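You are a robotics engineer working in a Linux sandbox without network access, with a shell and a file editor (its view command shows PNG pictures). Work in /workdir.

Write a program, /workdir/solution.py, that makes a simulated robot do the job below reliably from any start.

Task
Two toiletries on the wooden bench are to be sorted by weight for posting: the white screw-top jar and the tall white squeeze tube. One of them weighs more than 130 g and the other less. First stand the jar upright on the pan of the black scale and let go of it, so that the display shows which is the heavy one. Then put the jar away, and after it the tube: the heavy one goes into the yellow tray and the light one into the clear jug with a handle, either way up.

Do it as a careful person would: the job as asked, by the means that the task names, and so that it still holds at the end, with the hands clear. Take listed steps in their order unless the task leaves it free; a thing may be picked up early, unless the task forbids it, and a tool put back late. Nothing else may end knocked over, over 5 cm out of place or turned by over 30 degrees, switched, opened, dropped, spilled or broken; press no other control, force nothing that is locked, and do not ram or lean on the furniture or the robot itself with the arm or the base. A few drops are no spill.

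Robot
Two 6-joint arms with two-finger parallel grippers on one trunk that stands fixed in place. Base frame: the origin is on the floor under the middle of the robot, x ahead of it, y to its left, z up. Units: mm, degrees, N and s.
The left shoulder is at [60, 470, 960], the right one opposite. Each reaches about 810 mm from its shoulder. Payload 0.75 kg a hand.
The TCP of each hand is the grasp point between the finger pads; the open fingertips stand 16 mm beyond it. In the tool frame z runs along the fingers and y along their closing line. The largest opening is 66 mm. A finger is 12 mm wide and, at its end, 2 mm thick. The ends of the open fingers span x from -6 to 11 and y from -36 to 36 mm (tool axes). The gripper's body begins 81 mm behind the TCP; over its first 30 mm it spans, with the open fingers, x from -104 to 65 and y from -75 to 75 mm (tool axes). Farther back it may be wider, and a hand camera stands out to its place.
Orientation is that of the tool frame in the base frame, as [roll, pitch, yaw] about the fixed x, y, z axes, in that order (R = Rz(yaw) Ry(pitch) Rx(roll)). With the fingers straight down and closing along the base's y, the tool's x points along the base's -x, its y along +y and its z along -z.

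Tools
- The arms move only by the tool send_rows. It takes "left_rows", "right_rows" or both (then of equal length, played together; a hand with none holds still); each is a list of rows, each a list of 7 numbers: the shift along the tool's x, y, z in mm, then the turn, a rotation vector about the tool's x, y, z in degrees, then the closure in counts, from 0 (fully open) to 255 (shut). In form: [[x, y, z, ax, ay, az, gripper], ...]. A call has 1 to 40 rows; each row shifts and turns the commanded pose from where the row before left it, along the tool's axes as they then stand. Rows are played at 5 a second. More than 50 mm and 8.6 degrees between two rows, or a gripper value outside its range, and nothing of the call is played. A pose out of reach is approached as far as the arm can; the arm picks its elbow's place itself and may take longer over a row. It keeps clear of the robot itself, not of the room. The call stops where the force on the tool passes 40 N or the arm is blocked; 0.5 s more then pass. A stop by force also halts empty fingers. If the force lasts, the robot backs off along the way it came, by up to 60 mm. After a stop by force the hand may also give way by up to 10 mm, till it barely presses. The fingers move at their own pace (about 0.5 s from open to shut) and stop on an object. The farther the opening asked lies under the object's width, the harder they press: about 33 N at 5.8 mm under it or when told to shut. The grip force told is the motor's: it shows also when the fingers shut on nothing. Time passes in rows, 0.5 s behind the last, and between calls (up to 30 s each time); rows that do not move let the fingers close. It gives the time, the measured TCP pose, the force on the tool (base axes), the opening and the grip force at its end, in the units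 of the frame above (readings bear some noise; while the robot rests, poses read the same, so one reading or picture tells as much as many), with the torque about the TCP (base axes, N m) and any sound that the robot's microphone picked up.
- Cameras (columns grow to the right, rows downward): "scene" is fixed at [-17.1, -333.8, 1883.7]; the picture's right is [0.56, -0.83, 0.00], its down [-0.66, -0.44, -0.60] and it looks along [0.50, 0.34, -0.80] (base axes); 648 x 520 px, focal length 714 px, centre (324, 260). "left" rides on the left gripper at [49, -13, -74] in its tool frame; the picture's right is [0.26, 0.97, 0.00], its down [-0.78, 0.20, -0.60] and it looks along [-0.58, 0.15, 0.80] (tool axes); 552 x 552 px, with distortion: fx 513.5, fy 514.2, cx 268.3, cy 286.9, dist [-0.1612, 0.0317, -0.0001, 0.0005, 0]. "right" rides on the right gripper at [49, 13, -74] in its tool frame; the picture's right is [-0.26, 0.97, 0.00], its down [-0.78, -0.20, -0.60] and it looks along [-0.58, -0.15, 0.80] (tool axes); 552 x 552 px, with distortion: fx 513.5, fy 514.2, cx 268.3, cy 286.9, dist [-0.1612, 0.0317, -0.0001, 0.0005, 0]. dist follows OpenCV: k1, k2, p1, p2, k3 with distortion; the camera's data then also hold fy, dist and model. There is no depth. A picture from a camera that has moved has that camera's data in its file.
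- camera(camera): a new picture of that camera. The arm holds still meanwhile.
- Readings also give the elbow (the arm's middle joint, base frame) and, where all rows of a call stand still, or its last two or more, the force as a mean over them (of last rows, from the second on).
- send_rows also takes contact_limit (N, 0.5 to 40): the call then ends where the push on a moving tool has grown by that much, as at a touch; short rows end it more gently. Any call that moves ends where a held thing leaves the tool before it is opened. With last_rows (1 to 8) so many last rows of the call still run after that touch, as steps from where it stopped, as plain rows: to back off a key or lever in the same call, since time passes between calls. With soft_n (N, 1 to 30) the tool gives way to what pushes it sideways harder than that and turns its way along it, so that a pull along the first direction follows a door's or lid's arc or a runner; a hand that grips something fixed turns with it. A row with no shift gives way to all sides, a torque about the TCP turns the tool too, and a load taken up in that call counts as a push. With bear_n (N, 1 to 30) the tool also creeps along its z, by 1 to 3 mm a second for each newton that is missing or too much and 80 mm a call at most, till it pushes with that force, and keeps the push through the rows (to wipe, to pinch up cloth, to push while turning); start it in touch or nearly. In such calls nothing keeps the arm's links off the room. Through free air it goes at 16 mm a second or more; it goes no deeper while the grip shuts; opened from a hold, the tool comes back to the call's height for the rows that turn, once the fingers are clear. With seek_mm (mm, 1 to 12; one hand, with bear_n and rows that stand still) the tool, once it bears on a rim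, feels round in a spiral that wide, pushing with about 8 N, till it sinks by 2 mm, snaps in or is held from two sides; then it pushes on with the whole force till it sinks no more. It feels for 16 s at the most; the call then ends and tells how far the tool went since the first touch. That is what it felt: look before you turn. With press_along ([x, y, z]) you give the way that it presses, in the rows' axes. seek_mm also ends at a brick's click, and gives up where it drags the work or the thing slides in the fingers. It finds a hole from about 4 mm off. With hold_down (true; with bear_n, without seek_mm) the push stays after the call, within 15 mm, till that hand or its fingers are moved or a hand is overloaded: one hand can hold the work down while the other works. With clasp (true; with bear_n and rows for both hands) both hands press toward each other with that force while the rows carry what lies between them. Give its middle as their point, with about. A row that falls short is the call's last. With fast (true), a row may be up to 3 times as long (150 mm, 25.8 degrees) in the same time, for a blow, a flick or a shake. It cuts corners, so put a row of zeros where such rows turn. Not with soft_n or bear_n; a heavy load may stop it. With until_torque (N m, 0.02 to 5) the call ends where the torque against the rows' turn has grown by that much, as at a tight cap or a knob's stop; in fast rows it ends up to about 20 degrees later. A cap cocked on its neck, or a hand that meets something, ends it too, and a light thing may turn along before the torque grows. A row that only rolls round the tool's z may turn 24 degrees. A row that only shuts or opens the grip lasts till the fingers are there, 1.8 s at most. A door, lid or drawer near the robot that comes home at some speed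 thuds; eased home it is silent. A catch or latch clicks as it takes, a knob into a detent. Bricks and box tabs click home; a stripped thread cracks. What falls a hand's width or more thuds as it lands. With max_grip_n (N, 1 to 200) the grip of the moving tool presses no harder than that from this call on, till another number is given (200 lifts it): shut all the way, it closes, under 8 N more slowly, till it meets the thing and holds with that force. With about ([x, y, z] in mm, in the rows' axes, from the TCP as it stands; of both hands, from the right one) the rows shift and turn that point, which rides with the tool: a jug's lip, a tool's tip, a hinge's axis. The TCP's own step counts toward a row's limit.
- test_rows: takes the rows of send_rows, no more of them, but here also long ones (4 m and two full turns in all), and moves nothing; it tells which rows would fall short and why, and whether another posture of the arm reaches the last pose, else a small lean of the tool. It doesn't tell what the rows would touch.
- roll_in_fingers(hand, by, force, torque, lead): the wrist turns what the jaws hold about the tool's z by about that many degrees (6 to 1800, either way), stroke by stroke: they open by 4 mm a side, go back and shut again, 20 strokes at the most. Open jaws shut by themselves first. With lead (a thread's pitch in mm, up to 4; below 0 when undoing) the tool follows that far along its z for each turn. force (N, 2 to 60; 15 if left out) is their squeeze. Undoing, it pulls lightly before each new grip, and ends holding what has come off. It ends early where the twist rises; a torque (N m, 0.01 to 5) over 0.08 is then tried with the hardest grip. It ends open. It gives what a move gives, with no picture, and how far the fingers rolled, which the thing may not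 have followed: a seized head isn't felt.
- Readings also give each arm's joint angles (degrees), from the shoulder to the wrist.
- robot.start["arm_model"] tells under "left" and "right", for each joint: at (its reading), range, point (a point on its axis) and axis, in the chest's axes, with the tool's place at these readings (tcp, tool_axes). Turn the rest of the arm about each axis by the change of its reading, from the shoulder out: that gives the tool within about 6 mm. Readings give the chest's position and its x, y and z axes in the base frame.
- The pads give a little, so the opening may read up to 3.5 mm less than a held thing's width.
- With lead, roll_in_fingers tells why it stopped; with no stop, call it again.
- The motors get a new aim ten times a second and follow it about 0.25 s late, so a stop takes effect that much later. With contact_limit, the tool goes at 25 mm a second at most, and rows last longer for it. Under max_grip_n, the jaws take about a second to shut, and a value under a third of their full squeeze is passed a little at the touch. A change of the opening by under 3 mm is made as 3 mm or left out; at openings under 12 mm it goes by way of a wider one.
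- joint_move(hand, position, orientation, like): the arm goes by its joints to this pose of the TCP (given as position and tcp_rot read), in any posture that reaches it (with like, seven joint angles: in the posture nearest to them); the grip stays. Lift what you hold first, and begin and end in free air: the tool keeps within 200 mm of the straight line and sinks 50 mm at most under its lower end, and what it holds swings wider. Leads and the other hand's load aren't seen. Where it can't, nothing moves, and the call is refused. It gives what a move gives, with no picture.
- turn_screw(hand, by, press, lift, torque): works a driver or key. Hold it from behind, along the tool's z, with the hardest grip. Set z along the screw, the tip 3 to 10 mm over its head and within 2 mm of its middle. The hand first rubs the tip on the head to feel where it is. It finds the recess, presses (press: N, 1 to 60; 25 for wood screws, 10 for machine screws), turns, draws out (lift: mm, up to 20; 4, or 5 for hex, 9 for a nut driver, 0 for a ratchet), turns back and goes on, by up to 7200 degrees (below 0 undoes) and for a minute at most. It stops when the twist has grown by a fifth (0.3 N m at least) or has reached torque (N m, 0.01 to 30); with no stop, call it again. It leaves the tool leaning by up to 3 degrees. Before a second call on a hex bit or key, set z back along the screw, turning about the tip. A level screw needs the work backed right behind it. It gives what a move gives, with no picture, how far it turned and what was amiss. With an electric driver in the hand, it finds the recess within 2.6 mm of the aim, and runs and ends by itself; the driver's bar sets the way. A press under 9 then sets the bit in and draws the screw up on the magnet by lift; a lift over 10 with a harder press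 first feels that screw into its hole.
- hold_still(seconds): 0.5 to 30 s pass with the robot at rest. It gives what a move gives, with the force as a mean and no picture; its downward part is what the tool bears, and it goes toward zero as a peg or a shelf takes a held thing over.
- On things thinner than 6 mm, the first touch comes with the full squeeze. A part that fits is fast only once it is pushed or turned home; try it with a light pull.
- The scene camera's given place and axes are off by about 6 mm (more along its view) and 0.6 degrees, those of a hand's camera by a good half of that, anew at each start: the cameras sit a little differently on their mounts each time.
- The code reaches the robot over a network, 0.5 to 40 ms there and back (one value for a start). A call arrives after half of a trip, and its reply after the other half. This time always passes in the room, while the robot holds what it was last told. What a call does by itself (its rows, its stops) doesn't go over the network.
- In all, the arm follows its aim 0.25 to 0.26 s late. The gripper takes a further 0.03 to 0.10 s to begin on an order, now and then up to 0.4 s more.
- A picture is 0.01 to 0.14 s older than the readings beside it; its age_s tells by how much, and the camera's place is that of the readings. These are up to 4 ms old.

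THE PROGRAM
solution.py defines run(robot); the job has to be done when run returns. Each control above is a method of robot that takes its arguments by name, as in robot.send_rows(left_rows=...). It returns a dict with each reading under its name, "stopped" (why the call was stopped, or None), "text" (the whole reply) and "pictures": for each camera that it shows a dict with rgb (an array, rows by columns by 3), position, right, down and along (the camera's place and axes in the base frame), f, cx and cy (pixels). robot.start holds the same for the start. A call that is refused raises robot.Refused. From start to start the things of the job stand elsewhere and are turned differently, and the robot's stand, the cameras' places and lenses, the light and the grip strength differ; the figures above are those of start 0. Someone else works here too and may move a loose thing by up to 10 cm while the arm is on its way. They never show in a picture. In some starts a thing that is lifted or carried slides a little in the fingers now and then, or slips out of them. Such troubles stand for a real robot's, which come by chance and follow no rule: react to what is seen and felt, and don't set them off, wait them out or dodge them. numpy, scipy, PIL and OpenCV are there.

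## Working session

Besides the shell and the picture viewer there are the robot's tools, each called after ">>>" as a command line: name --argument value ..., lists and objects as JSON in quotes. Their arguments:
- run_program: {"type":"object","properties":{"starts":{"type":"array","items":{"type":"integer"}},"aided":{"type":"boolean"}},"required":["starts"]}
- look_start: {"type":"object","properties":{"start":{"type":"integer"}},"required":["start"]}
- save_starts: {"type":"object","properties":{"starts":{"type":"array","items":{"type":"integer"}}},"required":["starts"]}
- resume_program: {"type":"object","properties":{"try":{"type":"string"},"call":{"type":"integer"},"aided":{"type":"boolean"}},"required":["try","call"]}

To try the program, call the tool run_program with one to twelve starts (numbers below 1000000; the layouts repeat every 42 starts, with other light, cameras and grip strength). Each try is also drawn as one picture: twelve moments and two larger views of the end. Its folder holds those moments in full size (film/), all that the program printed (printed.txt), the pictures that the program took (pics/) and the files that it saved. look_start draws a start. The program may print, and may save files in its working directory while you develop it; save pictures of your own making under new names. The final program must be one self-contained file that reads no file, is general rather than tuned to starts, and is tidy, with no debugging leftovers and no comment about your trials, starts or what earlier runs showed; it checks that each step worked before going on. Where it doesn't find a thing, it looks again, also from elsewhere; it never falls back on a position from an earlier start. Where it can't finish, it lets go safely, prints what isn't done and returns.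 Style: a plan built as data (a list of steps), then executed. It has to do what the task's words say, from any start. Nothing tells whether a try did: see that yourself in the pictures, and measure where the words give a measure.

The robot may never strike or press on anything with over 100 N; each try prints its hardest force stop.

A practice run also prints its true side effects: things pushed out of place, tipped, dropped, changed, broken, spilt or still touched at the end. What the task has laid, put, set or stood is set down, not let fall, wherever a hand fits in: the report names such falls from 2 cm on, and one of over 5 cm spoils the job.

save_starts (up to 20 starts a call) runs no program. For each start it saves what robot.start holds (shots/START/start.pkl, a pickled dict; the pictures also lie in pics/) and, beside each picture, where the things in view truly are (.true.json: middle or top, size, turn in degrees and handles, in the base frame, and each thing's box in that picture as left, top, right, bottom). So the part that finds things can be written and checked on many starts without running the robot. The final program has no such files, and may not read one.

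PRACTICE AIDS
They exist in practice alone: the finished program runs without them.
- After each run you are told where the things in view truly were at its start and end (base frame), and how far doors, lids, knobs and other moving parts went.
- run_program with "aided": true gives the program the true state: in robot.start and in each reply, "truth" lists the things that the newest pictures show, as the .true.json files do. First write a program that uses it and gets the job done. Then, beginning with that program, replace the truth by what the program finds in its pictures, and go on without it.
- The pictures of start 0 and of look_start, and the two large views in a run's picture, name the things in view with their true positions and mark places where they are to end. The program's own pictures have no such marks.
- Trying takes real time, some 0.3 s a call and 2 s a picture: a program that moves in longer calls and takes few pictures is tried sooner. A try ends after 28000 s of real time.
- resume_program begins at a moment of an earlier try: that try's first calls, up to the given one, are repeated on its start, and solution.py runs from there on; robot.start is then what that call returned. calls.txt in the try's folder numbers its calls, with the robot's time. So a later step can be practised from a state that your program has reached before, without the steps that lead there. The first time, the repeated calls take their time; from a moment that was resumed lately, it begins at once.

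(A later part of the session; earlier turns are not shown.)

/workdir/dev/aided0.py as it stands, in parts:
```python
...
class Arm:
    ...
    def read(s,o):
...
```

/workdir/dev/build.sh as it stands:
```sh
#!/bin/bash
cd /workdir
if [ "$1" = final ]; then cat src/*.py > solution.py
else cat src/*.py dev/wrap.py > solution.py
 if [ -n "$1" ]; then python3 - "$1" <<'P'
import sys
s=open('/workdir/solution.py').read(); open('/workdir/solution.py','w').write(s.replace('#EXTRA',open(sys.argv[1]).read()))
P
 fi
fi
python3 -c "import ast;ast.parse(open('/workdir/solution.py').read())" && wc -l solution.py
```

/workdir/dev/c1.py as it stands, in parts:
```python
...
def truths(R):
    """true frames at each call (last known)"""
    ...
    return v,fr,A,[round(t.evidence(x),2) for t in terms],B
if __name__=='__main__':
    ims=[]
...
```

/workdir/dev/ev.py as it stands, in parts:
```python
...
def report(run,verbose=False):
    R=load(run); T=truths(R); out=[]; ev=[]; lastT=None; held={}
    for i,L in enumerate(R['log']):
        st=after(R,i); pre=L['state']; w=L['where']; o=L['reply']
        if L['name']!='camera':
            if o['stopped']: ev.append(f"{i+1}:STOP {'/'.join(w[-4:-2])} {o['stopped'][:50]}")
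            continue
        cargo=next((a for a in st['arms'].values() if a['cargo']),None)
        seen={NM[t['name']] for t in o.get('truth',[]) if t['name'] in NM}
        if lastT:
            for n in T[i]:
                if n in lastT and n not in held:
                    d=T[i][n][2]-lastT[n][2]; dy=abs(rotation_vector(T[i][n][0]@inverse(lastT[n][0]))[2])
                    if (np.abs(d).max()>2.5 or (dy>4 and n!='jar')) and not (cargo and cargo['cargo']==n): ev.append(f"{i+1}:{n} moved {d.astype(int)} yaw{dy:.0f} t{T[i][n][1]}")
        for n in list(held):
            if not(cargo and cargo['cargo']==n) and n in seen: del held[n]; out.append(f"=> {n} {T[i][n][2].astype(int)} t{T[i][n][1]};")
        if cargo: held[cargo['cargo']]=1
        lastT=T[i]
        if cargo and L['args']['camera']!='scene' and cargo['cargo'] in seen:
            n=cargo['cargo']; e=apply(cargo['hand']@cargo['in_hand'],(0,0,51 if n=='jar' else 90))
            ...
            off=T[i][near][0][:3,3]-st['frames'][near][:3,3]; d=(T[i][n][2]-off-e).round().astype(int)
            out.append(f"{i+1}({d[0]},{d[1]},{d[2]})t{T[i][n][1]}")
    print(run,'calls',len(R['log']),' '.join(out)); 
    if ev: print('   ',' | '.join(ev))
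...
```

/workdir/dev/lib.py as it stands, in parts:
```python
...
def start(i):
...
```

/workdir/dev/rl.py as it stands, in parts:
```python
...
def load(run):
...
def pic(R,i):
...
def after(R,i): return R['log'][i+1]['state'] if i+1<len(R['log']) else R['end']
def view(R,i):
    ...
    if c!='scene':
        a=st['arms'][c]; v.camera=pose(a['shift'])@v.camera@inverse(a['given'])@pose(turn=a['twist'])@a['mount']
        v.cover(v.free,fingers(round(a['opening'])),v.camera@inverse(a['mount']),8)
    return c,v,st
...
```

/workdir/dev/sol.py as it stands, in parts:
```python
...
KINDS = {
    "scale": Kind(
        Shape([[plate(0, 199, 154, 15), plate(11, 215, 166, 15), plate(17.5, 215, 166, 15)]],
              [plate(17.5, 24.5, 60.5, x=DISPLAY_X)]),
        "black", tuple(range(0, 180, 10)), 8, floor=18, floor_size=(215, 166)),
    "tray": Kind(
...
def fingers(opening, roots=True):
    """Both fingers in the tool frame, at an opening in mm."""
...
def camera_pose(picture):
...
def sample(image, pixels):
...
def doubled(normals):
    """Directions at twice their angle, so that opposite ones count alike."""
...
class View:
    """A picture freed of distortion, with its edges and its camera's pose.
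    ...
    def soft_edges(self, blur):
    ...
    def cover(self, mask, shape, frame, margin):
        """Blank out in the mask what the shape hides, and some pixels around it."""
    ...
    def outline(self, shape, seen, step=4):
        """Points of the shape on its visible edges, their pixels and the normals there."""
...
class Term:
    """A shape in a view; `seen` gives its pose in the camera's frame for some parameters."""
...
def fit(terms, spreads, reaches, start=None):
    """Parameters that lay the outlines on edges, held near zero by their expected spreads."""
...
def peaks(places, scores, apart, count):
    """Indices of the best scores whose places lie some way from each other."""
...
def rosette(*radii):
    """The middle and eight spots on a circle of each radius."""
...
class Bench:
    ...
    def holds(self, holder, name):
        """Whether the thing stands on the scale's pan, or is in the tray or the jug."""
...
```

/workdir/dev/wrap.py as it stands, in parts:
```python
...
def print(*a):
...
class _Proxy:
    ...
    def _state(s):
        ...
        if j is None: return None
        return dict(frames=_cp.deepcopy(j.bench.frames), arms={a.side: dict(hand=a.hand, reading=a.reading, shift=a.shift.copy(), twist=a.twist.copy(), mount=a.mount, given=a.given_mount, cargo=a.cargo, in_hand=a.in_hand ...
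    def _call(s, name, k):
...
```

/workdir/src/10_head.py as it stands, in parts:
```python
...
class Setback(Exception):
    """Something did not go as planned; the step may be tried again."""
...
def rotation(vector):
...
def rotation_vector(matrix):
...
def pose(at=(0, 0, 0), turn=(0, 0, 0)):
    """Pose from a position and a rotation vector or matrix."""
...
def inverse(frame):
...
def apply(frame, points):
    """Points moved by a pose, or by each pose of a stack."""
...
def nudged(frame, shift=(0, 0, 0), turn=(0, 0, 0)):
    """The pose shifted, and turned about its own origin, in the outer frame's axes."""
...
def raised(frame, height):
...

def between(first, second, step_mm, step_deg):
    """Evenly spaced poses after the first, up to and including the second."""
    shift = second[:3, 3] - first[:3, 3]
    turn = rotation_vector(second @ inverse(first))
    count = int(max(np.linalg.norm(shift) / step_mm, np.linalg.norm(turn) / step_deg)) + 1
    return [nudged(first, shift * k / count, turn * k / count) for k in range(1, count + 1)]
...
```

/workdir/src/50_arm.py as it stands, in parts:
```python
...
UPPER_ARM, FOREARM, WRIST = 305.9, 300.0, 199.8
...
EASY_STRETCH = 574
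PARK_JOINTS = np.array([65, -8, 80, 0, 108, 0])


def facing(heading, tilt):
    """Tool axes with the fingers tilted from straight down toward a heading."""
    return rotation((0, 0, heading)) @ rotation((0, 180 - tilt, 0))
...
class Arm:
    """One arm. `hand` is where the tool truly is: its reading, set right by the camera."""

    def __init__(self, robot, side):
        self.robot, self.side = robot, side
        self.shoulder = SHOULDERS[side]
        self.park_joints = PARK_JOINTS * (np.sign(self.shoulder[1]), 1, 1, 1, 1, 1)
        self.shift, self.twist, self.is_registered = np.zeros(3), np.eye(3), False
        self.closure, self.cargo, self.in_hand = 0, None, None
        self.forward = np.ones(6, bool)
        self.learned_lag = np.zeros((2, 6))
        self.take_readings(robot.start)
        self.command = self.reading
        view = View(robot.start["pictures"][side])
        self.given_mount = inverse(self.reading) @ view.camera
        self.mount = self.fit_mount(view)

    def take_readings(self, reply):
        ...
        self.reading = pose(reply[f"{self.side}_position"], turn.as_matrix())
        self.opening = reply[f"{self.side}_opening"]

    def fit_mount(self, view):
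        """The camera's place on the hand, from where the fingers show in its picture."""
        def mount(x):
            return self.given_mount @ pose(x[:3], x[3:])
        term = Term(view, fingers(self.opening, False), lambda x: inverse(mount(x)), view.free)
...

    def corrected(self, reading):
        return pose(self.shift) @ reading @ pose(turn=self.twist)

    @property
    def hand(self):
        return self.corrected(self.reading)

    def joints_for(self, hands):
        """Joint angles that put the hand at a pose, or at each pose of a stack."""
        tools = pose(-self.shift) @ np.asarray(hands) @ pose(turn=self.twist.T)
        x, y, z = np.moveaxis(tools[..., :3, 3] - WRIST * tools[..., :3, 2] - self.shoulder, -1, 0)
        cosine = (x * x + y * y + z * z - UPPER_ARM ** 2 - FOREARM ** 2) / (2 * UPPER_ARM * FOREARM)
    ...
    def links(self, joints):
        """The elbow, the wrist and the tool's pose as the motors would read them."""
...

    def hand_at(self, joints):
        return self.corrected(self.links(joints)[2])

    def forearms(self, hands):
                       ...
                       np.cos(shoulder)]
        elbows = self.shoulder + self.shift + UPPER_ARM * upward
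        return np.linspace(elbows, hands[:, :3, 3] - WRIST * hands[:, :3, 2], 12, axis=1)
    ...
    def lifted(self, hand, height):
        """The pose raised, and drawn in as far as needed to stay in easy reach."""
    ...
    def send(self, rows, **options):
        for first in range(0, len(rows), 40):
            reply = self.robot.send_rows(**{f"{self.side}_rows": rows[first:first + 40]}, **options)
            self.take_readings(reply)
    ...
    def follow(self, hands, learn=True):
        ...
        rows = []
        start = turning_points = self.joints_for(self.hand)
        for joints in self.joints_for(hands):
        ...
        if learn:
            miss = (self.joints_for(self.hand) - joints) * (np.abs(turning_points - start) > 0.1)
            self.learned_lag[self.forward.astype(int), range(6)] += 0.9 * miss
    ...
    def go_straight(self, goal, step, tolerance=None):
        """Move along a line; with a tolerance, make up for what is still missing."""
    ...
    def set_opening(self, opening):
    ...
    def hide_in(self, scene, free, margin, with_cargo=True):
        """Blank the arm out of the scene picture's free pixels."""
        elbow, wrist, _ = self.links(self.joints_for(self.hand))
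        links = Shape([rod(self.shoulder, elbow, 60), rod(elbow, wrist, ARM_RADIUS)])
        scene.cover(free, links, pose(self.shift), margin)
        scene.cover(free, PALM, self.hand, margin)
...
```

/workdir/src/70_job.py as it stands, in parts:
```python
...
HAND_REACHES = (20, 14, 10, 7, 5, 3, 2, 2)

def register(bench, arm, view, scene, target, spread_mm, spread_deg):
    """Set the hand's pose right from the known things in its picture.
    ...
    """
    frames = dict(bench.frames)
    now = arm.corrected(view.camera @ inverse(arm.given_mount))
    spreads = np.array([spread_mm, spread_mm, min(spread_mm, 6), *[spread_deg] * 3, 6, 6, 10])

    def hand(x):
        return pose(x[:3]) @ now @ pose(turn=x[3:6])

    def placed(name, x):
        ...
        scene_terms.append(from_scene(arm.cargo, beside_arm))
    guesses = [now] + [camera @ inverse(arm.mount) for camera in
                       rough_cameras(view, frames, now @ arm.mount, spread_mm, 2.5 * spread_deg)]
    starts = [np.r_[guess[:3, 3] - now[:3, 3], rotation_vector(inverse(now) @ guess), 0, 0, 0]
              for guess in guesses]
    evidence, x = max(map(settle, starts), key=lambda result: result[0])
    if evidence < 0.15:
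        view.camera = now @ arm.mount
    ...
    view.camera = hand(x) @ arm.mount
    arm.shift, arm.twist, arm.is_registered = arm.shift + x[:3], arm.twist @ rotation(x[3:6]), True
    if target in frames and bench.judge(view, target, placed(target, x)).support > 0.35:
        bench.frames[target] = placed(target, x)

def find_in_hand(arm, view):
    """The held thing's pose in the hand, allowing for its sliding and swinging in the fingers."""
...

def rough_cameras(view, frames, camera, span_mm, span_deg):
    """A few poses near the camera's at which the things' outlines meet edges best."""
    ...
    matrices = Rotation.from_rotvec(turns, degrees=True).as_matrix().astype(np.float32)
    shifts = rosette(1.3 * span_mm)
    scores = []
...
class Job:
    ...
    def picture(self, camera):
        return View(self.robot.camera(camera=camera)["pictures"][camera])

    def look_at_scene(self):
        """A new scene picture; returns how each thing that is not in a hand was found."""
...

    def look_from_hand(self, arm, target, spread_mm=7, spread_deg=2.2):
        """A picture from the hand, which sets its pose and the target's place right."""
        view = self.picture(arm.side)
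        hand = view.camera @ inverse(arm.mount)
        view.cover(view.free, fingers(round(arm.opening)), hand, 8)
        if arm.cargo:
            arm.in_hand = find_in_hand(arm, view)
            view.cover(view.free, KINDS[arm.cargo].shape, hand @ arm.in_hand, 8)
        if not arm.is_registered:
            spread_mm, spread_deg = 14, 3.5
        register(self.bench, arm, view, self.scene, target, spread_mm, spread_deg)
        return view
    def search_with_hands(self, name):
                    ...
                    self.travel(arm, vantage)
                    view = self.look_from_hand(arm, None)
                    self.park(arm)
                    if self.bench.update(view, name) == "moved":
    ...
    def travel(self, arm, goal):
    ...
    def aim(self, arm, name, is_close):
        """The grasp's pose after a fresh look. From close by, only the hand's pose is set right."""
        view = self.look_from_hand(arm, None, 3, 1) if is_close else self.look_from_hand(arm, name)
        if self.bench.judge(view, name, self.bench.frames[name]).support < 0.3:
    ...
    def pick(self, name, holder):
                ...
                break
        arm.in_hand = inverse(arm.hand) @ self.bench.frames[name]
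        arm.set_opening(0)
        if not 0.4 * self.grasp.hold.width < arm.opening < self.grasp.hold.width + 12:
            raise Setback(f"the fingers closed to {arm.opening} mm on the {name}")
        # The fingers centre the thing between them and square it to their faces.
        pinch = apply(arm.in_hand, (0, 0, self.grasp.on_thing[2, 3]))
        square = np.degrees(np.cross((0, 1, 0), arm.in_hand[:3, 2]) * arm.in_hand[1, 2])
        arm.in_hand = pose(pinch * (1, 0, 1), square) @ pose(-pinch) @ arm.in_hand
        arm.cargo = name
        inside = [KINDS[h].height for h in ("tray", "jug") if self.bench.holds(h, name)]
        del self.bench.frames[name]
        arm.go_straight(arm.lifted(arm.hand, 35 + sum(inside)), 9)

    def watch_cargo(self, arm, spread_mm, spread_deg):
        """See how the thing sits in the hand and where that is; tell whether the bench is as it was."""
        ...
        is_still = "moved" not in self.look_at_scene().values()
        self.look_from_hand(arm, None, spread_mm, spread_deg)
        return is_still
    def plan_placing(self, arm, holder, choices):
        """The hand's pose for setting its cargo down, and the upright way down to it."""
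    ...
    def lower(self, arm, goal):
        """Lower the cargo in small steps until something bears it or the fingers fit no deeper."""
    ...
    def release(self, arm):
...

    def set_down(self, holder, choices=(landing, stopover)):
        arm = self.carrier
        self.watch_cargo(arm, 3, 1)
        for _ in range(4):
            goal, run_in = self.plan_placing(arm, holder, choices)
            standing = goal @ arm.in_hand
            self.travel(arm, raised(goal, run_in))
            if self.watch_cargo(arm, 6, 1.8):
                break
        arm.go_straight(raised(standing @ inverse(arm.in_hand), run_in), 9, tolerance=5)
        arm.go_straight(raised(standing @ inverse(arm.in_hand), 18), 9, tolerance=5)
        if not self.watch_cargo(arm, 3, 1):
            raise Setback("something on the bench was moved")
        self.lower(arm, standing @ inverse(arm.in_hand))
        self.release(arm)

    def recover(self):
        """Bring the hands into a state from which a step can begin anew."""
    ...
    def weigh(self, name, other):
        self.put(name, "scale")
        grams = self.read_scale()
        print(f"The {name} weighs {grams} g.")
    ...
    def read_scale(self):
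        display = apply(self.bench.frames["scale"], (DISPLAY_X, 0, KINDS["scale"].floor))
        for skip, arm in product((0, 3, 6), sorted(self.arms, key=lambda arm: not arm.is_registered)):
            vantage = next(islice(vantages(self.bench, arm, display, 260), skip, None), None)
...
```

```bash
cd /workdir && cp -r src dev/src_008 && python3 - <<'P'
s=open('src/10_head.py').read()
s=s.replace('''def between(first, second, step_mm, step_deg):
    """Evenly spaced poses after the first, up to and including the second."""
    shift = second[:3, 3] - first[:3, 3]
    turn = rotation_vector(second @ inverse(first))
''','''def difference(first, second):
    """The shift and the turn that nudge the first pose onto the second."""
    return np.r_[second[:3, 3] - first[:3, 3], rotation_vector(second @ inverse(first))]


def between(first, second, step_mm, step_deg):
    """Evenly spaced poses after the first, up to and including the second."""
    shift, turn = np.split(difference(first, second), 2)
''')
open('src/10_head.py','w').write(s)

s=open('src/50_arm.py').read()
s=s.replace('''PARK_JOINTS = np.array([65, -8, 80, 0, 108, 0])
''','''PARK_JOINTS = np.array([65, -8, 80, 0, 108, 0])
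# Offsets: of each joint from its reading, then of the scene camera's frame from the base's.
OFFSET_VARIANCE = np.diag(np.array([1.3, 0.8, 0.8, 2.8, 2.3, 1.8, 12, 12, 1.5]) ** 2)
LOOK_SPREADS = np.array([2, 2, 2, 0.4, 0.4, 0.4])
''')
s=s.replace('''    """One arm. `hand` is where the tool truly is: its reading, set right by the camera."""''',
'''    """One arm. `hand` is where the tool truly is: its reading, set right by the camera.

    The pictures teach it the offsets; `slack` is what these leave over at the last look.
    """''')
s=s.replace('''        self.shift, self.twist, self.is_registered = np.zeros(3), np.eye(3), False
        self.closure, self.cargo, self.in_hand = 0, None, None
''','''        self.offsets, self.variance, self.slack = np.zeros(9), OFFSET_VARIANCE, np.eye(4)
        self.closure, self.cargo, self.in_hand, self.pad_give = 0, None, None, 0
''')
s=s.replace('''        self.command = self.reading
        view = View(robot.start["pictures"][side])
        self.given_mount = inverse(self.reading) @ view.camera
        self.mount = self.fit_mount(view)
''','''        self.command = self.reading
        self.mount = self.fit_mount(View(robot.start["pictures"][side]))
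''')
s=s.replace('''        self.opening = reply[f"{self.side}_opening"]
''','''        self.joints = self.solve(self.reading)
        self.opening = reply[f"{self.side}_opening"]
''')
s=s.replace("return self.given_mount @ pose(x[:3], x[3:])","return inverse(self.reading) @ view.camera @ pose(x[:3], x[3:])")
s=s.replace('''    def corrected(self, reading):
        return pose(self.shift) @ reading @ pose(turn=self.twist)

    @property
    def hand(self):
        return self.corrected(self.reading)

    def joints_for(self, hands):
        """Joint angles that put the hand at a pose, or at each pose of a stack."""
        tools = pose(-self.shift) @ np.asarray(hands) @ pose(turn=self.twist.T)
''','''    def solve(self, tools):
        """Joint angles at which the motors read a pose, or each pose of a stack."""
''')
s=s.replace('''    def hand_at(self, joints):
        return self.corrected(self.links(joints)[2])
''','''    def modelled(self, joints, offsets):
        return pose(offsets[6:]) @ self.links(joints + offsets[:6])[2]

    def hand_at(self, joints):
        return self.modelled(joints, self.offsets) @ self.slack

    @property
    def hand(self):
        return self.hand_at(self.joints)

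    def joints_for(self, hands):
        """Joint readings at which the hand is at a pose, or at each pose of a stack."""
        tools = pose(-self.offsets[6:]) @ np.asarray(hands) @ inverse(self.slack)
        return self.solve(tools) - self.offsets[:6]

    def slopes(self):
        """How the hand's pose changes with each offset."""
        here = self.modelled(self.joints, self.offsets)
        return np.column_stack([difference(here, self.modelled(self.joints, self.offsets + step)) / 0.1
                                for step in 0.1 * np.eye(len(self.offsets))])

    def doubt(self):
        """By how much the hand may be shifted and turned from where it is thought to be."""
        slopes = self.slopes()
        return np.sqrt(np.diag(slopes @ self.variance @ slopes.T) + LOOK_SPREADS ** 2)

    def learn(self, hand):
        """Update the offsets from the pose that a picture shows, as a Kalman filter does."""
        slopes = self.slopes()
        gain = self.variance @ slopes.T @ np.linalg.inv(
            slopes @ self.variance @ slopes.T + np.diag(LOOK_SPREADS ** 2))
        self.offsets = self.offsets + gain @ difference(self.modelled(self.joints, self.offsets), hand)
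        self.variance = self.variance - gain @ slopes @ self.variance + 0.003 * OFFSET_VARIANCE
        self.slack = inverse(self.modelled(self.joints, self.offsets)) @ hand
''')
s=s.replace("elbows = self.shoulder + self.shift + UPPER_ARM * upward","elbows = self.shoulder + self.offsets[6:] + UPPER_ARM * upward")
s=s.replace("start = turning_points = self.joints_for(self.hand)","start = turning_points = self.joints")
s=s.replace("miss = (self.joints_for(self.hand) - joints)","miss = (self.joints - joints)")
s=s.replace("elbow, wrist, _ = self.links(self.joints_for(self.hand))","elbow, wrist, _ = self.links(self.joints + self.offsets[:6])")
s=s.replace("scene.cover(free, links, pose(self.shift), margin)","scene.cover(free, links, pose(self.offsets[6:]), margin)")
open('src/50_arm.py','w').write(s)

s=open('src/70_job.py').read()
s=s.replace("def register(bench, arm, view, scene, target, spread_mm, spread_deg):","def register(bench, arm, view, scene, target):")
s=s.replace('''    frames = dict(bench.frames)
    now = arm.corrected(view.camera @ inverse(arm.given_mount))
    spreads = np.array([spread_mm, spread_mm, min(spread_mm, 6), *[spread_deg] * 3, 6, 6, 10])

    def hand(x):
        return pose(x[:3]) @ now @ pose(turn=x[3:6])
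''','''    frames, now = dict(bench.frames), arm.hand
    spreads = np.r_[1.2 * arm.doubt(), 6, 6, 10]

    def hand(x):
        return nudged(now, x[:3], x[3:6])
''')
s=s.replace('''    guesses = [now] + [camera @ inverse(arm.mount) for camera in
                       rough_cameras(view, frames, now @ arm.mount, spread_mm, 2.5 * spread_deg)]
    starts = [np.r_[guess[:3, 3] - now[:3, 3], rotation_vector(inverse(now) @ guess), 0, 0, 0]
              for guess in guesses]
    evidence, x = max(map(settle, starts), key=lambda result: result[0])
''','''    cameras = rough_cameras(view, frames, now @ arm.mount, spreads[:3].max(), 2.5 * spreads[3:6].max())
    starts = [np.r_[difference(now, camera @ inverse(arm.mount)), 0, 0, 0] for camera in cameras]
    evidence, x = max(map(settle, [np.zeros(9), *starts]), key=lambda result: result[0])
''')
s=s.replace("    arm.shift, arm.twist, arm.is_registered = arm.shift + x[:3], arm.twist @ rotation(x[3:6]), True\n","    arm.learn(hand(x))\n")
s=s.replace("shifts = rosette(1.3 * span_mm)","shifts = rosette(1.1 * span_mm)")
a=s.index("def find_in_hand"); b=s.index("def rough_cameras")
s=s[:a]+'''def pinched_width(name, in_hand):
    """How thick the thing is between the finger pads."""
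    x, y, z = apply(in_hand, KINDS[name].shape.skin).T
    pinched = y[(np.abs(x - 4) < 8) & (np.abs(z + 6) < 22)]
    return np.ptp(pinched) if len(pinched) else 0


def find_in_hand(arm, view):
    """The held thing's pose in the hand, allowing for its sliding and swinging in the fingers.

    Only such slides are considered as agree with the fingers' opening.
    """
    shape, to_camera = KINDS[arm.cargo].shape, inverse(arm.mount)
    down = -arm.hand[2, :3] * (1, 0, 1)
    down /= np.linalg.norm(down)

    def moved(x):
        shift = x[0] * down + x[1] * np.cross((0, 1, 0), down) + (0, x[2], 0)
        return pose(shift) @ pose(turn=x[3:]) @ arm.in_hand

    def rough_score(x):
        _, pixels, normals = view.outline(shape, to_camera @ moved(x), 2)
        return (sample(edges, pixels) * doubled(normals)).sum()

    def settle(start, freedom):
        term = Term(view, shape, lambda x: to_camera @ moved(start + x), view.free)
        x = fit([term], freedom, HAND_REACHES)
        return term.evidence(x) - 0.005 * np.sum(((start + x - least) / (8, 3, 1, 1.5, 5, 1.5)) ** 2), start + x

    slides = np.arange(0, 56, 2)
    misfits = np.array([abs(pinched_width(arm.cargo, moved((slide, 0, 0, 0, 0, 0))) - arm.pad_give - arm.opening)
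                        for slide in slides])
    slides = slides[misfits < misfits.min() + 0.7]
    least = np.r_[0 if slides[0] == 0 else np.median(slides), np.zeros(5)]
    edges = view.soft_edges(6)
    guesses = np.array(list(product(slides, (-5, 0, 5), (0,), (0,), range(-20, 21, 10), (0,))))
    scores = np.array([rough_score(x) for x in guesses])
    starts = [least, *guesses[peaks(guesses * (1, 1, 0, 0, 0.4, 0), scores, 5, 2)]]
    kept, _ = settle(least, (0.01, 0.01, 1, 1.5, 0.01, 1.5))
    best, x = max((settle(start, (3, 3, 1, 1.5, 5, 1.5)) for start in starts), key=lambda result: result[0])
    arm.trace = (least[0], kept, best, x)
    return moved(x if best > max(kept + 0.12, 0.1) else least)


'''+s[b:]
s=s.replace('''        return View(self.robot.camera(camera=camera)["pictures"][camera])
''','''        reply = self.robot.camera(camera=camera)
        for arm in self.arms:
            arm.take_readings(reply)
        return View(reply["pictures"][camera])
''')
s=s.replace("def look_from_hand(self, arm, target, spread_mm=7, spread_deg=2.2):","def look_from_hand(self, arm, target=None):")
s=s.replace('''        if not arm.is_registered:
            spread_mm, spread_deg = 14, 3.5
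        register(self.bench, arm, view, self.scene, target, spread_mm, spread_deg)''','''        register(self.bench, arm, view, self.scene, target)''')
s=s.replace("view = self.look_from_hand(arm, None)\n","view = self.look_from_hand(arm)\n")
s=s.replace("view = self.look_from_hand(arm, None, 3, 1) if is_close else self.look_from_hand(arm, name)","view = self.look_from_hand(arm, None if is_close else name)")
s=s.replace('''        arm.in_hand = inverse(arm.hand) @ self.bench.frames[name]
        arm.set_opening(0)
        if not 0.4 * self.grasp.hold.width < arm.opening < self.grasp.hold.width + 12:
            raise Setback(f"the fingers closed to {arm.opening} mm on the {name}")
        # The fingers centre the thing between them and square it to their faces.
        pinch = apply(arm.in_hand, (0, 0, self.grasp.on_thing[2, 3]))
        square = np.degrees(np.cross((0, 1, 0), arm.in_hand[:3, 2]) * arm.in_hand[1, 2])
        arm.in_hand = pose(pinch * (1, 0, 1), square) @ pose(-pinch) @ arm.in_hand
        arm.cargo = name
        inside = [KINDS[h].height for h in ("tray", "jug") if self.bench.holds(h, name)]
        del self.bench.frames[name]
        arm.go_straight(arm.lifted(arm.hand, 35 + sum(inside)), 9)

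    def watch_cargo(self, arm, spread_mm, spread_deg):''','''        walls = [KINDS[other].height for other in ("tray", "jug") if self.bench.holds(other, name)]
        self.grip(arm, name)
        arm.go_straight(arm.lifted(arm.hand, 35 + sum(walls)), 9)

    def grip(self, arm, name):
        in_hand = inverse(arm.hand) @ self.bench.frames[name]
        arm.set_opening(0)
        # The fingers centre the thing between them and square it to their faces.
        pinch = apply(in_hand, (0, 0, inverse(in_hand)[2, 3]))
        square = np.degrees(np.cross((0, 1, 0), in_hand[:3, 2]) * in_hand[1, 2])
        in_hand = pose(pinch * (1, 0, 1), square) @ pose(-pinch) @ in_hand
        width = pinched_width(name, in_hand)
        if not max(0.4 * width, 2) < arm.opening < width + 12:
            raise Setback(f"the fingers closed to {arm.opening} mm on the {name}")
        arm.cargo, arm.in_hand, arm.pad_give = name, in_hand, width - arm.opening
        del self.bench.frames[name]

    def watch_cargo(self, arm):''')
s=s.replace("self.look_from_hand(arm, None, spread_mm, spread_deg)","self.look_from_hand(arm)")
a=s.index("    def set_down("); b=s.index("    def recover(")
s=s[:a]+'''    def set_down(self, holder, choices=(landing, stopover)):
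        arm = self.carrier
        self.watch_cargo(arm)
        goal, run_in = self.plan_placing(arm, holder, choices)
        standing = goal @ arm.in_hand
        self.travel(arm, raised(goal, run_in))
        for height in np.linspace(run_in, 18, int(run_in / 55) + 1):
            arm.go_straight(raised(standing @ inverse(arm.in_hand), height), 9, tolerance=5)
            if not self.watch_cargo(arm):
                raise Setback("something on the bench was moved")
        self.lower(arm, standing @ inverse(arm.in_hand))
        self.release(arm)

'''+s[b:]
s=s.replace("key=lambda arm: not arm.is_registered","key=lambda arm: arm.doubt().sum()")
open('src/70_job.py','w').write(s)
P
cat > dev/rp.py <<'P'
"""replay a log's perception with the current source"""
from c1 import *
class Fake:
    def __init__(s,R): s.start=R['start']; s.R=R; s.i=0
    def camera(s,camera):
        o=dict(s.R['log'][s.i]['reply']); o['pictures']={camera:pic(s.R,s.i)[1]}; return o
    def send_rows(s,**k): return s.R['log'][s.i]['reply']
def replay(run,verbose=False):
    R=load(run); T=truths(R); F=Fake(R); J=Job(F); arms={a.side:a for a in J.arms}; out=[]; naim=0
    for i,L in enumerate(R['log']):
        F.i=i; w=L['where']; st=after(R,i)
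        if L['name']=='send_rows':
            a=arms[[k for k in L['args'] if k.endswith('_rows')][0][:-5]]; c=st['arms'][a.side]['cargo']
            if c and not a.cargo: J.grip(a,c)
            a.take_readings(L['reply'])
            if a.cargo and not c:
                J.bench.frames[a.cargo]=st['frames'][a.cargo]; a.cargo=None
            if 'travel' in w: naim=0
            continue
        c=L['args']['camera']
        if c=='scene':
            J.look_at_scene()
            if J.bench.first_view is None: J.bench.first_view,J.bench.first_frames=J.scene,dict(J.bench.frames)
            continue
        a=arms[c]; tgt=None
        if 'pick' in w:
            name=next(x['state']['arms'][c]['cargo'] for x in R['log'][i:] if x['state']['arms'][c]['cargo'])
            naim+='aim' in w; tgt=name if naim<=1 else None
        if 'read_scale' in w: tgt='scale'
        a.take_readings(L['reply']); h0=a.hand; d0=a.doubt(); J.look_from_hand(a,tgt); d=difference(h0,a.hand)
        s=f"{i+1}{c[0]} in {np.linalg.norm(d[:3]):.0f}/{np.linalg.norm(d[3:]):.1f}"
        if verbose: s+=f" ({d0[:3].max():.0f}/{d0[3:].max():.1f})"
        if a.cargo:
            n=a.cargo; f=a.hand@a.in_hand; e=apply(f,(0,0,51 if n=='jar' else 90)); fr=J.bench.frames
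            near=min((k for k in ('scale','tray','jug') if k in fr and k in T[i]),key=lambda k:np.linalg.norm(fr[k][:2,3]-e[:2]))
            dd=(T[i][n][2]-(T[i][near][0][:3,3]-fr[near][:3,3])-e).round().astype(int)
            s+=f" E{dd} t{T[i][n][1]}/{np.degrees(np.arccos(min(1,f[2,2]))):.0f}"
            if verbose and hasattr(a,'trace'): s+=f" sl{a.trace[0]:.0f} {a.trace[1]:.2f}>{a.trace[2]:.2f} {a.trace[3][[0,1,4]].round()}"
        out.append(s)
    print(run,('\n  ' if verbose else ' | ').join(out))
if __name__=='__main__':
    for r in sys.argv[2:]: replay(r,sys.argv[1]=='v')
P
cd dev; (python3 rp.py v 008_start1 008_start3 > /tmp/a.txt 2>&1 &  python3 rp.py v 008_start2 > /tmp/b.txt 2>&1; wait); cat /tmp/a.txt /tmp/b.txt
```

```text
Traceback (most recent call last):
  File "/workdir/dev/rp.py", line 42, in <module>
    for r in sys.argv[2:]: replay(r,sys.argv[1]=='v')
                           ~~~~~~^^^^^^^^^^^^^^^^^^^^
  File "/workdir/dev/rp.py", line 22, in replay
    J.look_at_scene()
    ~~~~~~~~~~~~~~~^^
  File "/workdir/dev/sol.py", line 1309, in look_at_scene
    self.scene = self.picture("scene")
                 ~~~~~~~~~~~~^^^^^^^^^
  File "/workdir/dev/sol.py", line 1304, in picture
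    arm.take_readings(reply)
    ~~~~~~~~~~~~~~~~~^^^^^^^
  File "/workdir/dev/sol.py", line 794, in take_readings
    turn = Rotation.from_euler("xyz", reply[f"{self.side}_tcp_rot"], degrees=True)
                                      ~~~~~^^^^^^^^^^^^^^^^^^^^^^^^
KeyError: 'left_tcp_rot'
Traceback (most recent call last):
  File "/workdir/dev/rp.py", line 42, in <module>
    for r in sys.argv[2:]: replay(r,sys.argv[1]=='v')
                           ~~~~~~^^^^^^^^^^^^^^^^^^^^
  File "/workdir/dev/rp.py", line 22, in replay
    J.look_at_scene()
    ~~~~~~~~~~~~~~~^^
  File "/workdir/dev/sol.py", line 1309, in look_at_scene
    self.scene = self.picture("scene")
                 ~~~~~~~~~~~~^^^^^^^^^
  File "/workdir/dev/sol.py", line 1304, in picture
    arm.take_readings(reply)
    ~~~~~~~~~~~~~~~~~^^^^^^^
  File "/workdir/dev/sol.py", line 794, in take_readings
    turn = Rotation.from_euler("xyz", reply[f"{self.side}_tcp_rot"], degrees=True)
                                      ~~~~~^^^^^^^^^^^^^^^^^^^^^^^^
KeyError: 'left_tcp_rot'
```

```bash
cd /workdir && python3 - <<'P'
s=open('src/50_arm.py').read()
s=s.replace('''        self.mount = self.fit_mount(View(robot.start["pictures"][side]))
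''','''        view = View(robot.start["pictures"][side])
        self.given_mount = inverse(self.reading) @ view.camera
        self.mount = self.fit_mount(view)
''')
s=s.replace("return inverse(self.reading) @ view.camera @ pose(x[:3], x[3:])","return self.given_mount @ pose(x[:3], x[3:])")
s=s.replace('''        self.joints = self.solve(self.reading)
''','')
s=s.replace('''    def modelled(self, joints, offsets):''','''    @property
    def joints(self):
        return self.solve(self.reading)

    def modelled(self, joints, offsets):''')
open('src/50_arm.py','w').write(s)
s=open('src/70_job.py').read()
s=s.replace('''        reply = self.robot.camera(camera=camera)
        for arm in self.arms:
            arm.take_readings(reply)
        return View(reply["pictures"][camera])
''','''        return View(self.robot.camera(camera=camera)["pictures"][camera])
''')
s=s.replace('''        hand = view.camera @ inverse(arm.mount)
        view.cover(view.free, fingers(round(arm.opening)), hand, 8)
''','''        arm.reading = view.camera @ inverse(arm.given_mount)
        view.camera = arm.hand @ arm.mount
        view.cover(view.free, fingers(round(arm.opening)), arm.hand, 8)
''')
s=s.replace("view.cover(view.free, KINDS[arm.cargo].shape, hand @ arm.in_hand, 8)","view.cover(view.free, KINDS[arm.cargo].shape, arm.hand @ arm.in_hand, 8)")
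open('src/70_job.py','w').write(s)
s=open('dev/rp.py').read()
s=s.replace("a.take_readings(L['reply']); h0=a.hand","a.reading=camera_pose(L['reply']['pictures'][c])@inverse(a.given_mount); h0=a.hand")
open('dev/rp.py','w').write(s)
P
cd dev; (python3 rp.py v 008_start1 008_start3 > /tmp/a.txt 2>&1 & sleep 3; python3 rp.py v 008_start2 > /tmp/b.txt 2>&1; wait); cat /tmp/a.txt /tmp/b.txt
```

```text
008_start1 7r in 13/5.3 (17/2.8)
  10r in 4/1.4 (4/0.8)
  12r in 1/0.4 (3/0.5)
  14r in 3/0.6 (3/0.5)
  18r in 1/0.8 (3/0.5) E[-1  1  0] t1/1 sl0 0.19>0.39 [-0.  1. -1.]
  21r in 5/0.3 (3/0.5) E[1 0 0] t2/2 sl0 0.42>0.42 [-0. -0.  1.]
  25r in 1/0.2 (3/0.5) E[ 0 -1  0] t0/1 sl0 0.43>0.42 [-0. -0.  1.]
  40r in 2/0.3 (3/0.5)
  44l in 19/2.4 (17/2.7)
  49r in 2/0.5 (3/0.5)
  52r in 1/0.3 (3/0.5)
  55r in 1/0.1 (3/0.5)
  57r in 1/0.1 (3/0.5)
  61r in 1/0.0 (3/0.5) E[1 0 1] t1/1 sl0 0.37>0.42 [-0.  0. -0.]
  64r in 1/0.1 (3/0.5) E[ 1 -1  1] t2/2 sl0 0.42>0.46 [-0.  1. -0.]
  68r in 1/0.5 (3/0.5) E[ 0 -1  1] t3/3 sl0 0.44>0.47 [ 0.  0. -1.]
  84l in 1/0.4 (3/0.6)
  87l in 3/0.8 (3/0.6)
  90l in 2/0.2 (3/0.5)
  95l in 1/0.4 (3/0.5)
  97l in 0/0.1 (3/0.5)
  99l in 0/0.0 (3/0.5)
  103l in 2/0.6 (3/0.5) E[ 1 -7  0] t1/1 sl0 0.39>0.40 [-1.  1.  2.]
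  106l in 1/0.3 (3/0.5) E[ 3 -2  0] t4/5 sl0 0.37>0.39 [-1.  1.  2.]
  111l in 2/0.1 (3/0.5) E[-29  -7   0] t12/7 sl0 0.26>0.32 [-1.  1. -3.]
008_start3 7r in 15/1.4 (17/2.7)
  10r in 6/1.2 (4/0.8)
  13r in 1/0.1 (3/0.5)
  15r in 1/0.5 (3/0.5)
  19r in 0/0.3 (3/0.5) E[-1 -1  0] t0/1 sl0 0.28>0.34 [ 0.  1. -0.]
  22r in 4/0.2 (3/0.6) E[ 1 -2 -1] t1/1 sl0 0.33>0.38 [ 0.  0. -0.]
  28r in 1/0.4 (3/0.5) E[ 1 -2 -2] t3/2 sl0 0.33>0.38 [ 0.  0. -1.]
  31r in 2/0.1 (3/0.5) E[ 1 -3 -3] t2/2 sl0 0.27>0.33 [ 0.  1. -1.]
  36r in 1/0.2 (3/0.5) E[ 2 -4 -3] t0/1 sl0 0.33>0.38 [ 0.  0. -0.]
  50r in 5/0.9 (3/0.5)
  54l in 17/6.0 (17/2.7)
  58r in 2/0.3 (3/0.5)
  62l in 5/0.6 (3/0.6)
  67r in 2/0.1 (3/0.5)
  70r in 3/0.3 (3/0.5)
  73r in 1/0.5 (3/0.5)
  75r in 2/0.2 (3/0.5)
  79r in 1/0.3 (3/0.5) E[ 1 -2  0] t2/2 sl0 0.33>0.33 [ 0. -0.  1.]
  82r in 3/0.2 (3/0.5) E[-1  0  1] t3/2 sl0 0.27>0.29 [ 0. -0.  1.]
  86r in 2/0.4 (3/0.5) E[ 1 -1 -2] t3/3 sl0 0.32>0.33 [ 0. -0.  1.]
  103l in 4/0.3 (3/0.5)
  106l in 3/0.5 (3/0.6)
  108l in 1/0.2 (3/0.5)
  111l in 2/0.3 (3/0.5)
  115l in 2/0.2 (3/0.5) E[0 3 2] t1/1 sl31 0.14>0.30 [33. -1.  1.]
  118l in 0/0.0 (3/0.5) E[-3  1  2] t3/4 sl0 0.29>0.29 [ 1. -0.  0.]
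  125l in 1/0.2 (3/0.5) E[-3  2  1] t3/4 sl0 0.27>0.27 [ 1. -1.  1.]
008_start2 7r in 3/3.5 (17/2.8)
  10r in 5/1.0 (4/0.8)
  12r in 2/0.3 (3/0.5)
  14r in 2/0.5 (3/0.5)
  18r in 2/0.4 (3/0.5) E[ 2 -2 -1] t1/1 sl0 0.30>0.40 [0. 1. 0.]
  21r in 2/0.9 (3/0.5) E[ 3 -3  0] t0/1 sl0 0.31>0.38 [0. 1. 1.]
  27r in 1/0.1 (3/0.5) E[ 3 -2 -1] t1/2 sl0 0.29>0.36 [0. 1. 1.]
  37r in 4/0.6 (3/0.5)
  41l in 8/3.4 (17/2.8)
  45r in 4/0.8 (3/0.5)
  49l in 1/0.3 (3/0.6)
  53r in 1/0.4 (3/0.5)
  58r in 1/0.2 (3/0.5)
  61r in 4/0.2 (3/0.5)
  63r in 1/0.2 (3/0.5)
  65r in 1/0.1 (3/0.5)
  69r in 1/0.1 (3/0.5) E[-2 -2  1] t1/1 sl0 0.35>0.38 [ 0.  1. -0.]
  72r in 3/0.3 (3/0.5) E[ 0 -1  0] t1/1 sl0 0.32>0.38 [ 0.  1. -0.]
  76r in 1/0.1 (3/0.5) E[ 0 -1  0] t0/0 sl0 0.30>0.35 [ 1.  1. -1.]
  90l in 2/0.1 (3/0.5)
  93l in 1/0.2 (3/0.6)
  98l in 1/0.1 (3/0.5)
  100l in 1/0.2 (3/0.5)
  104l in 1/0.1 (3/0.5) E[0 4 2] t2/1 sl0 0.34>0.37 [-2. -0.  4.]
  107l in 3/0.8 (3/0.5) E[-1  1  1] t8/8 sl0 0.32>0.36 [-1. -4.  5.]
  111l in 2/0.6 (3/0.5) E[-1  0  2] t9/10 sl0 0.27>0.28 [ 0. -1.  1.]
  124l in 3/0.7 (3/0.5)
```

```bash
cd /workdir && python3 - <<'P'
s=open('src/50_arm.py').read()
s=s.replace("LOOK_SPREADS = np.array([2, 2, 2, 0.4, 0.4, 0.4])","LOOK_SPREADS = np.array([3, 3, 2, 0.5, 0.5, 0.5])")
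open('src/50_arm.py','w').write(s)
s=open('dev/wrap.py').read()
s=s.replace("shift=a.shift.copy(), twist=a.twist.copy(),","offsets=a.offsets.copy(), slack=a.slack.copy(), trace=getattr(a,'trace',None),")
open('dev/wrap.py','w').write(s)
s=open('dev/rl.py').read()
s=s.replace("v.camera=pose(a['shift'])@v.camera@inverse(a['given'])@pose(turn=a['twist'])@a['mount']","v.camera=a['hand']@a['mount']")
s=s.replace("""e=f"shift {A['shift'].round(1)} tw {rotation_vector(A['twist']).round(1)}\"""","""e=f"{A['hand'][:3,3].round()}"+(f" tr {A['trace'][0]:.0f} {A['trace'][1]:.2f} {A['trace'][2]:.2f} {A['trace'][3][[0,1,4]].round()}" if A.get('trace') and A['cargo'] else '')""")
open('dev/rl.py','w').write(s)
s=open('dev/ev.py').read()
s=s.replace("""out.append(f"{i+1}({d[0]},{d[1]},{d[2]})t{T[i][n][1]}")""","""if np.abs(d).max()>5 or T[i][n][1]>5: out.append(f"{i+1}({d[0]},{d[1]},{d[2]})t{T[i][n][1]}")
            sl=np.linalg.norm(cargo['in_hand'][:3,3]-pre['arms'][L['args']['camera']]['in_hand'][:3,3])
            if sl>2.5: out.append(f"{i+1}:slid{sl:.0f}")""")
open('dev/ev.py','w').write(s)
P
dev/build.sh
```

```text
1629 solution.py
```

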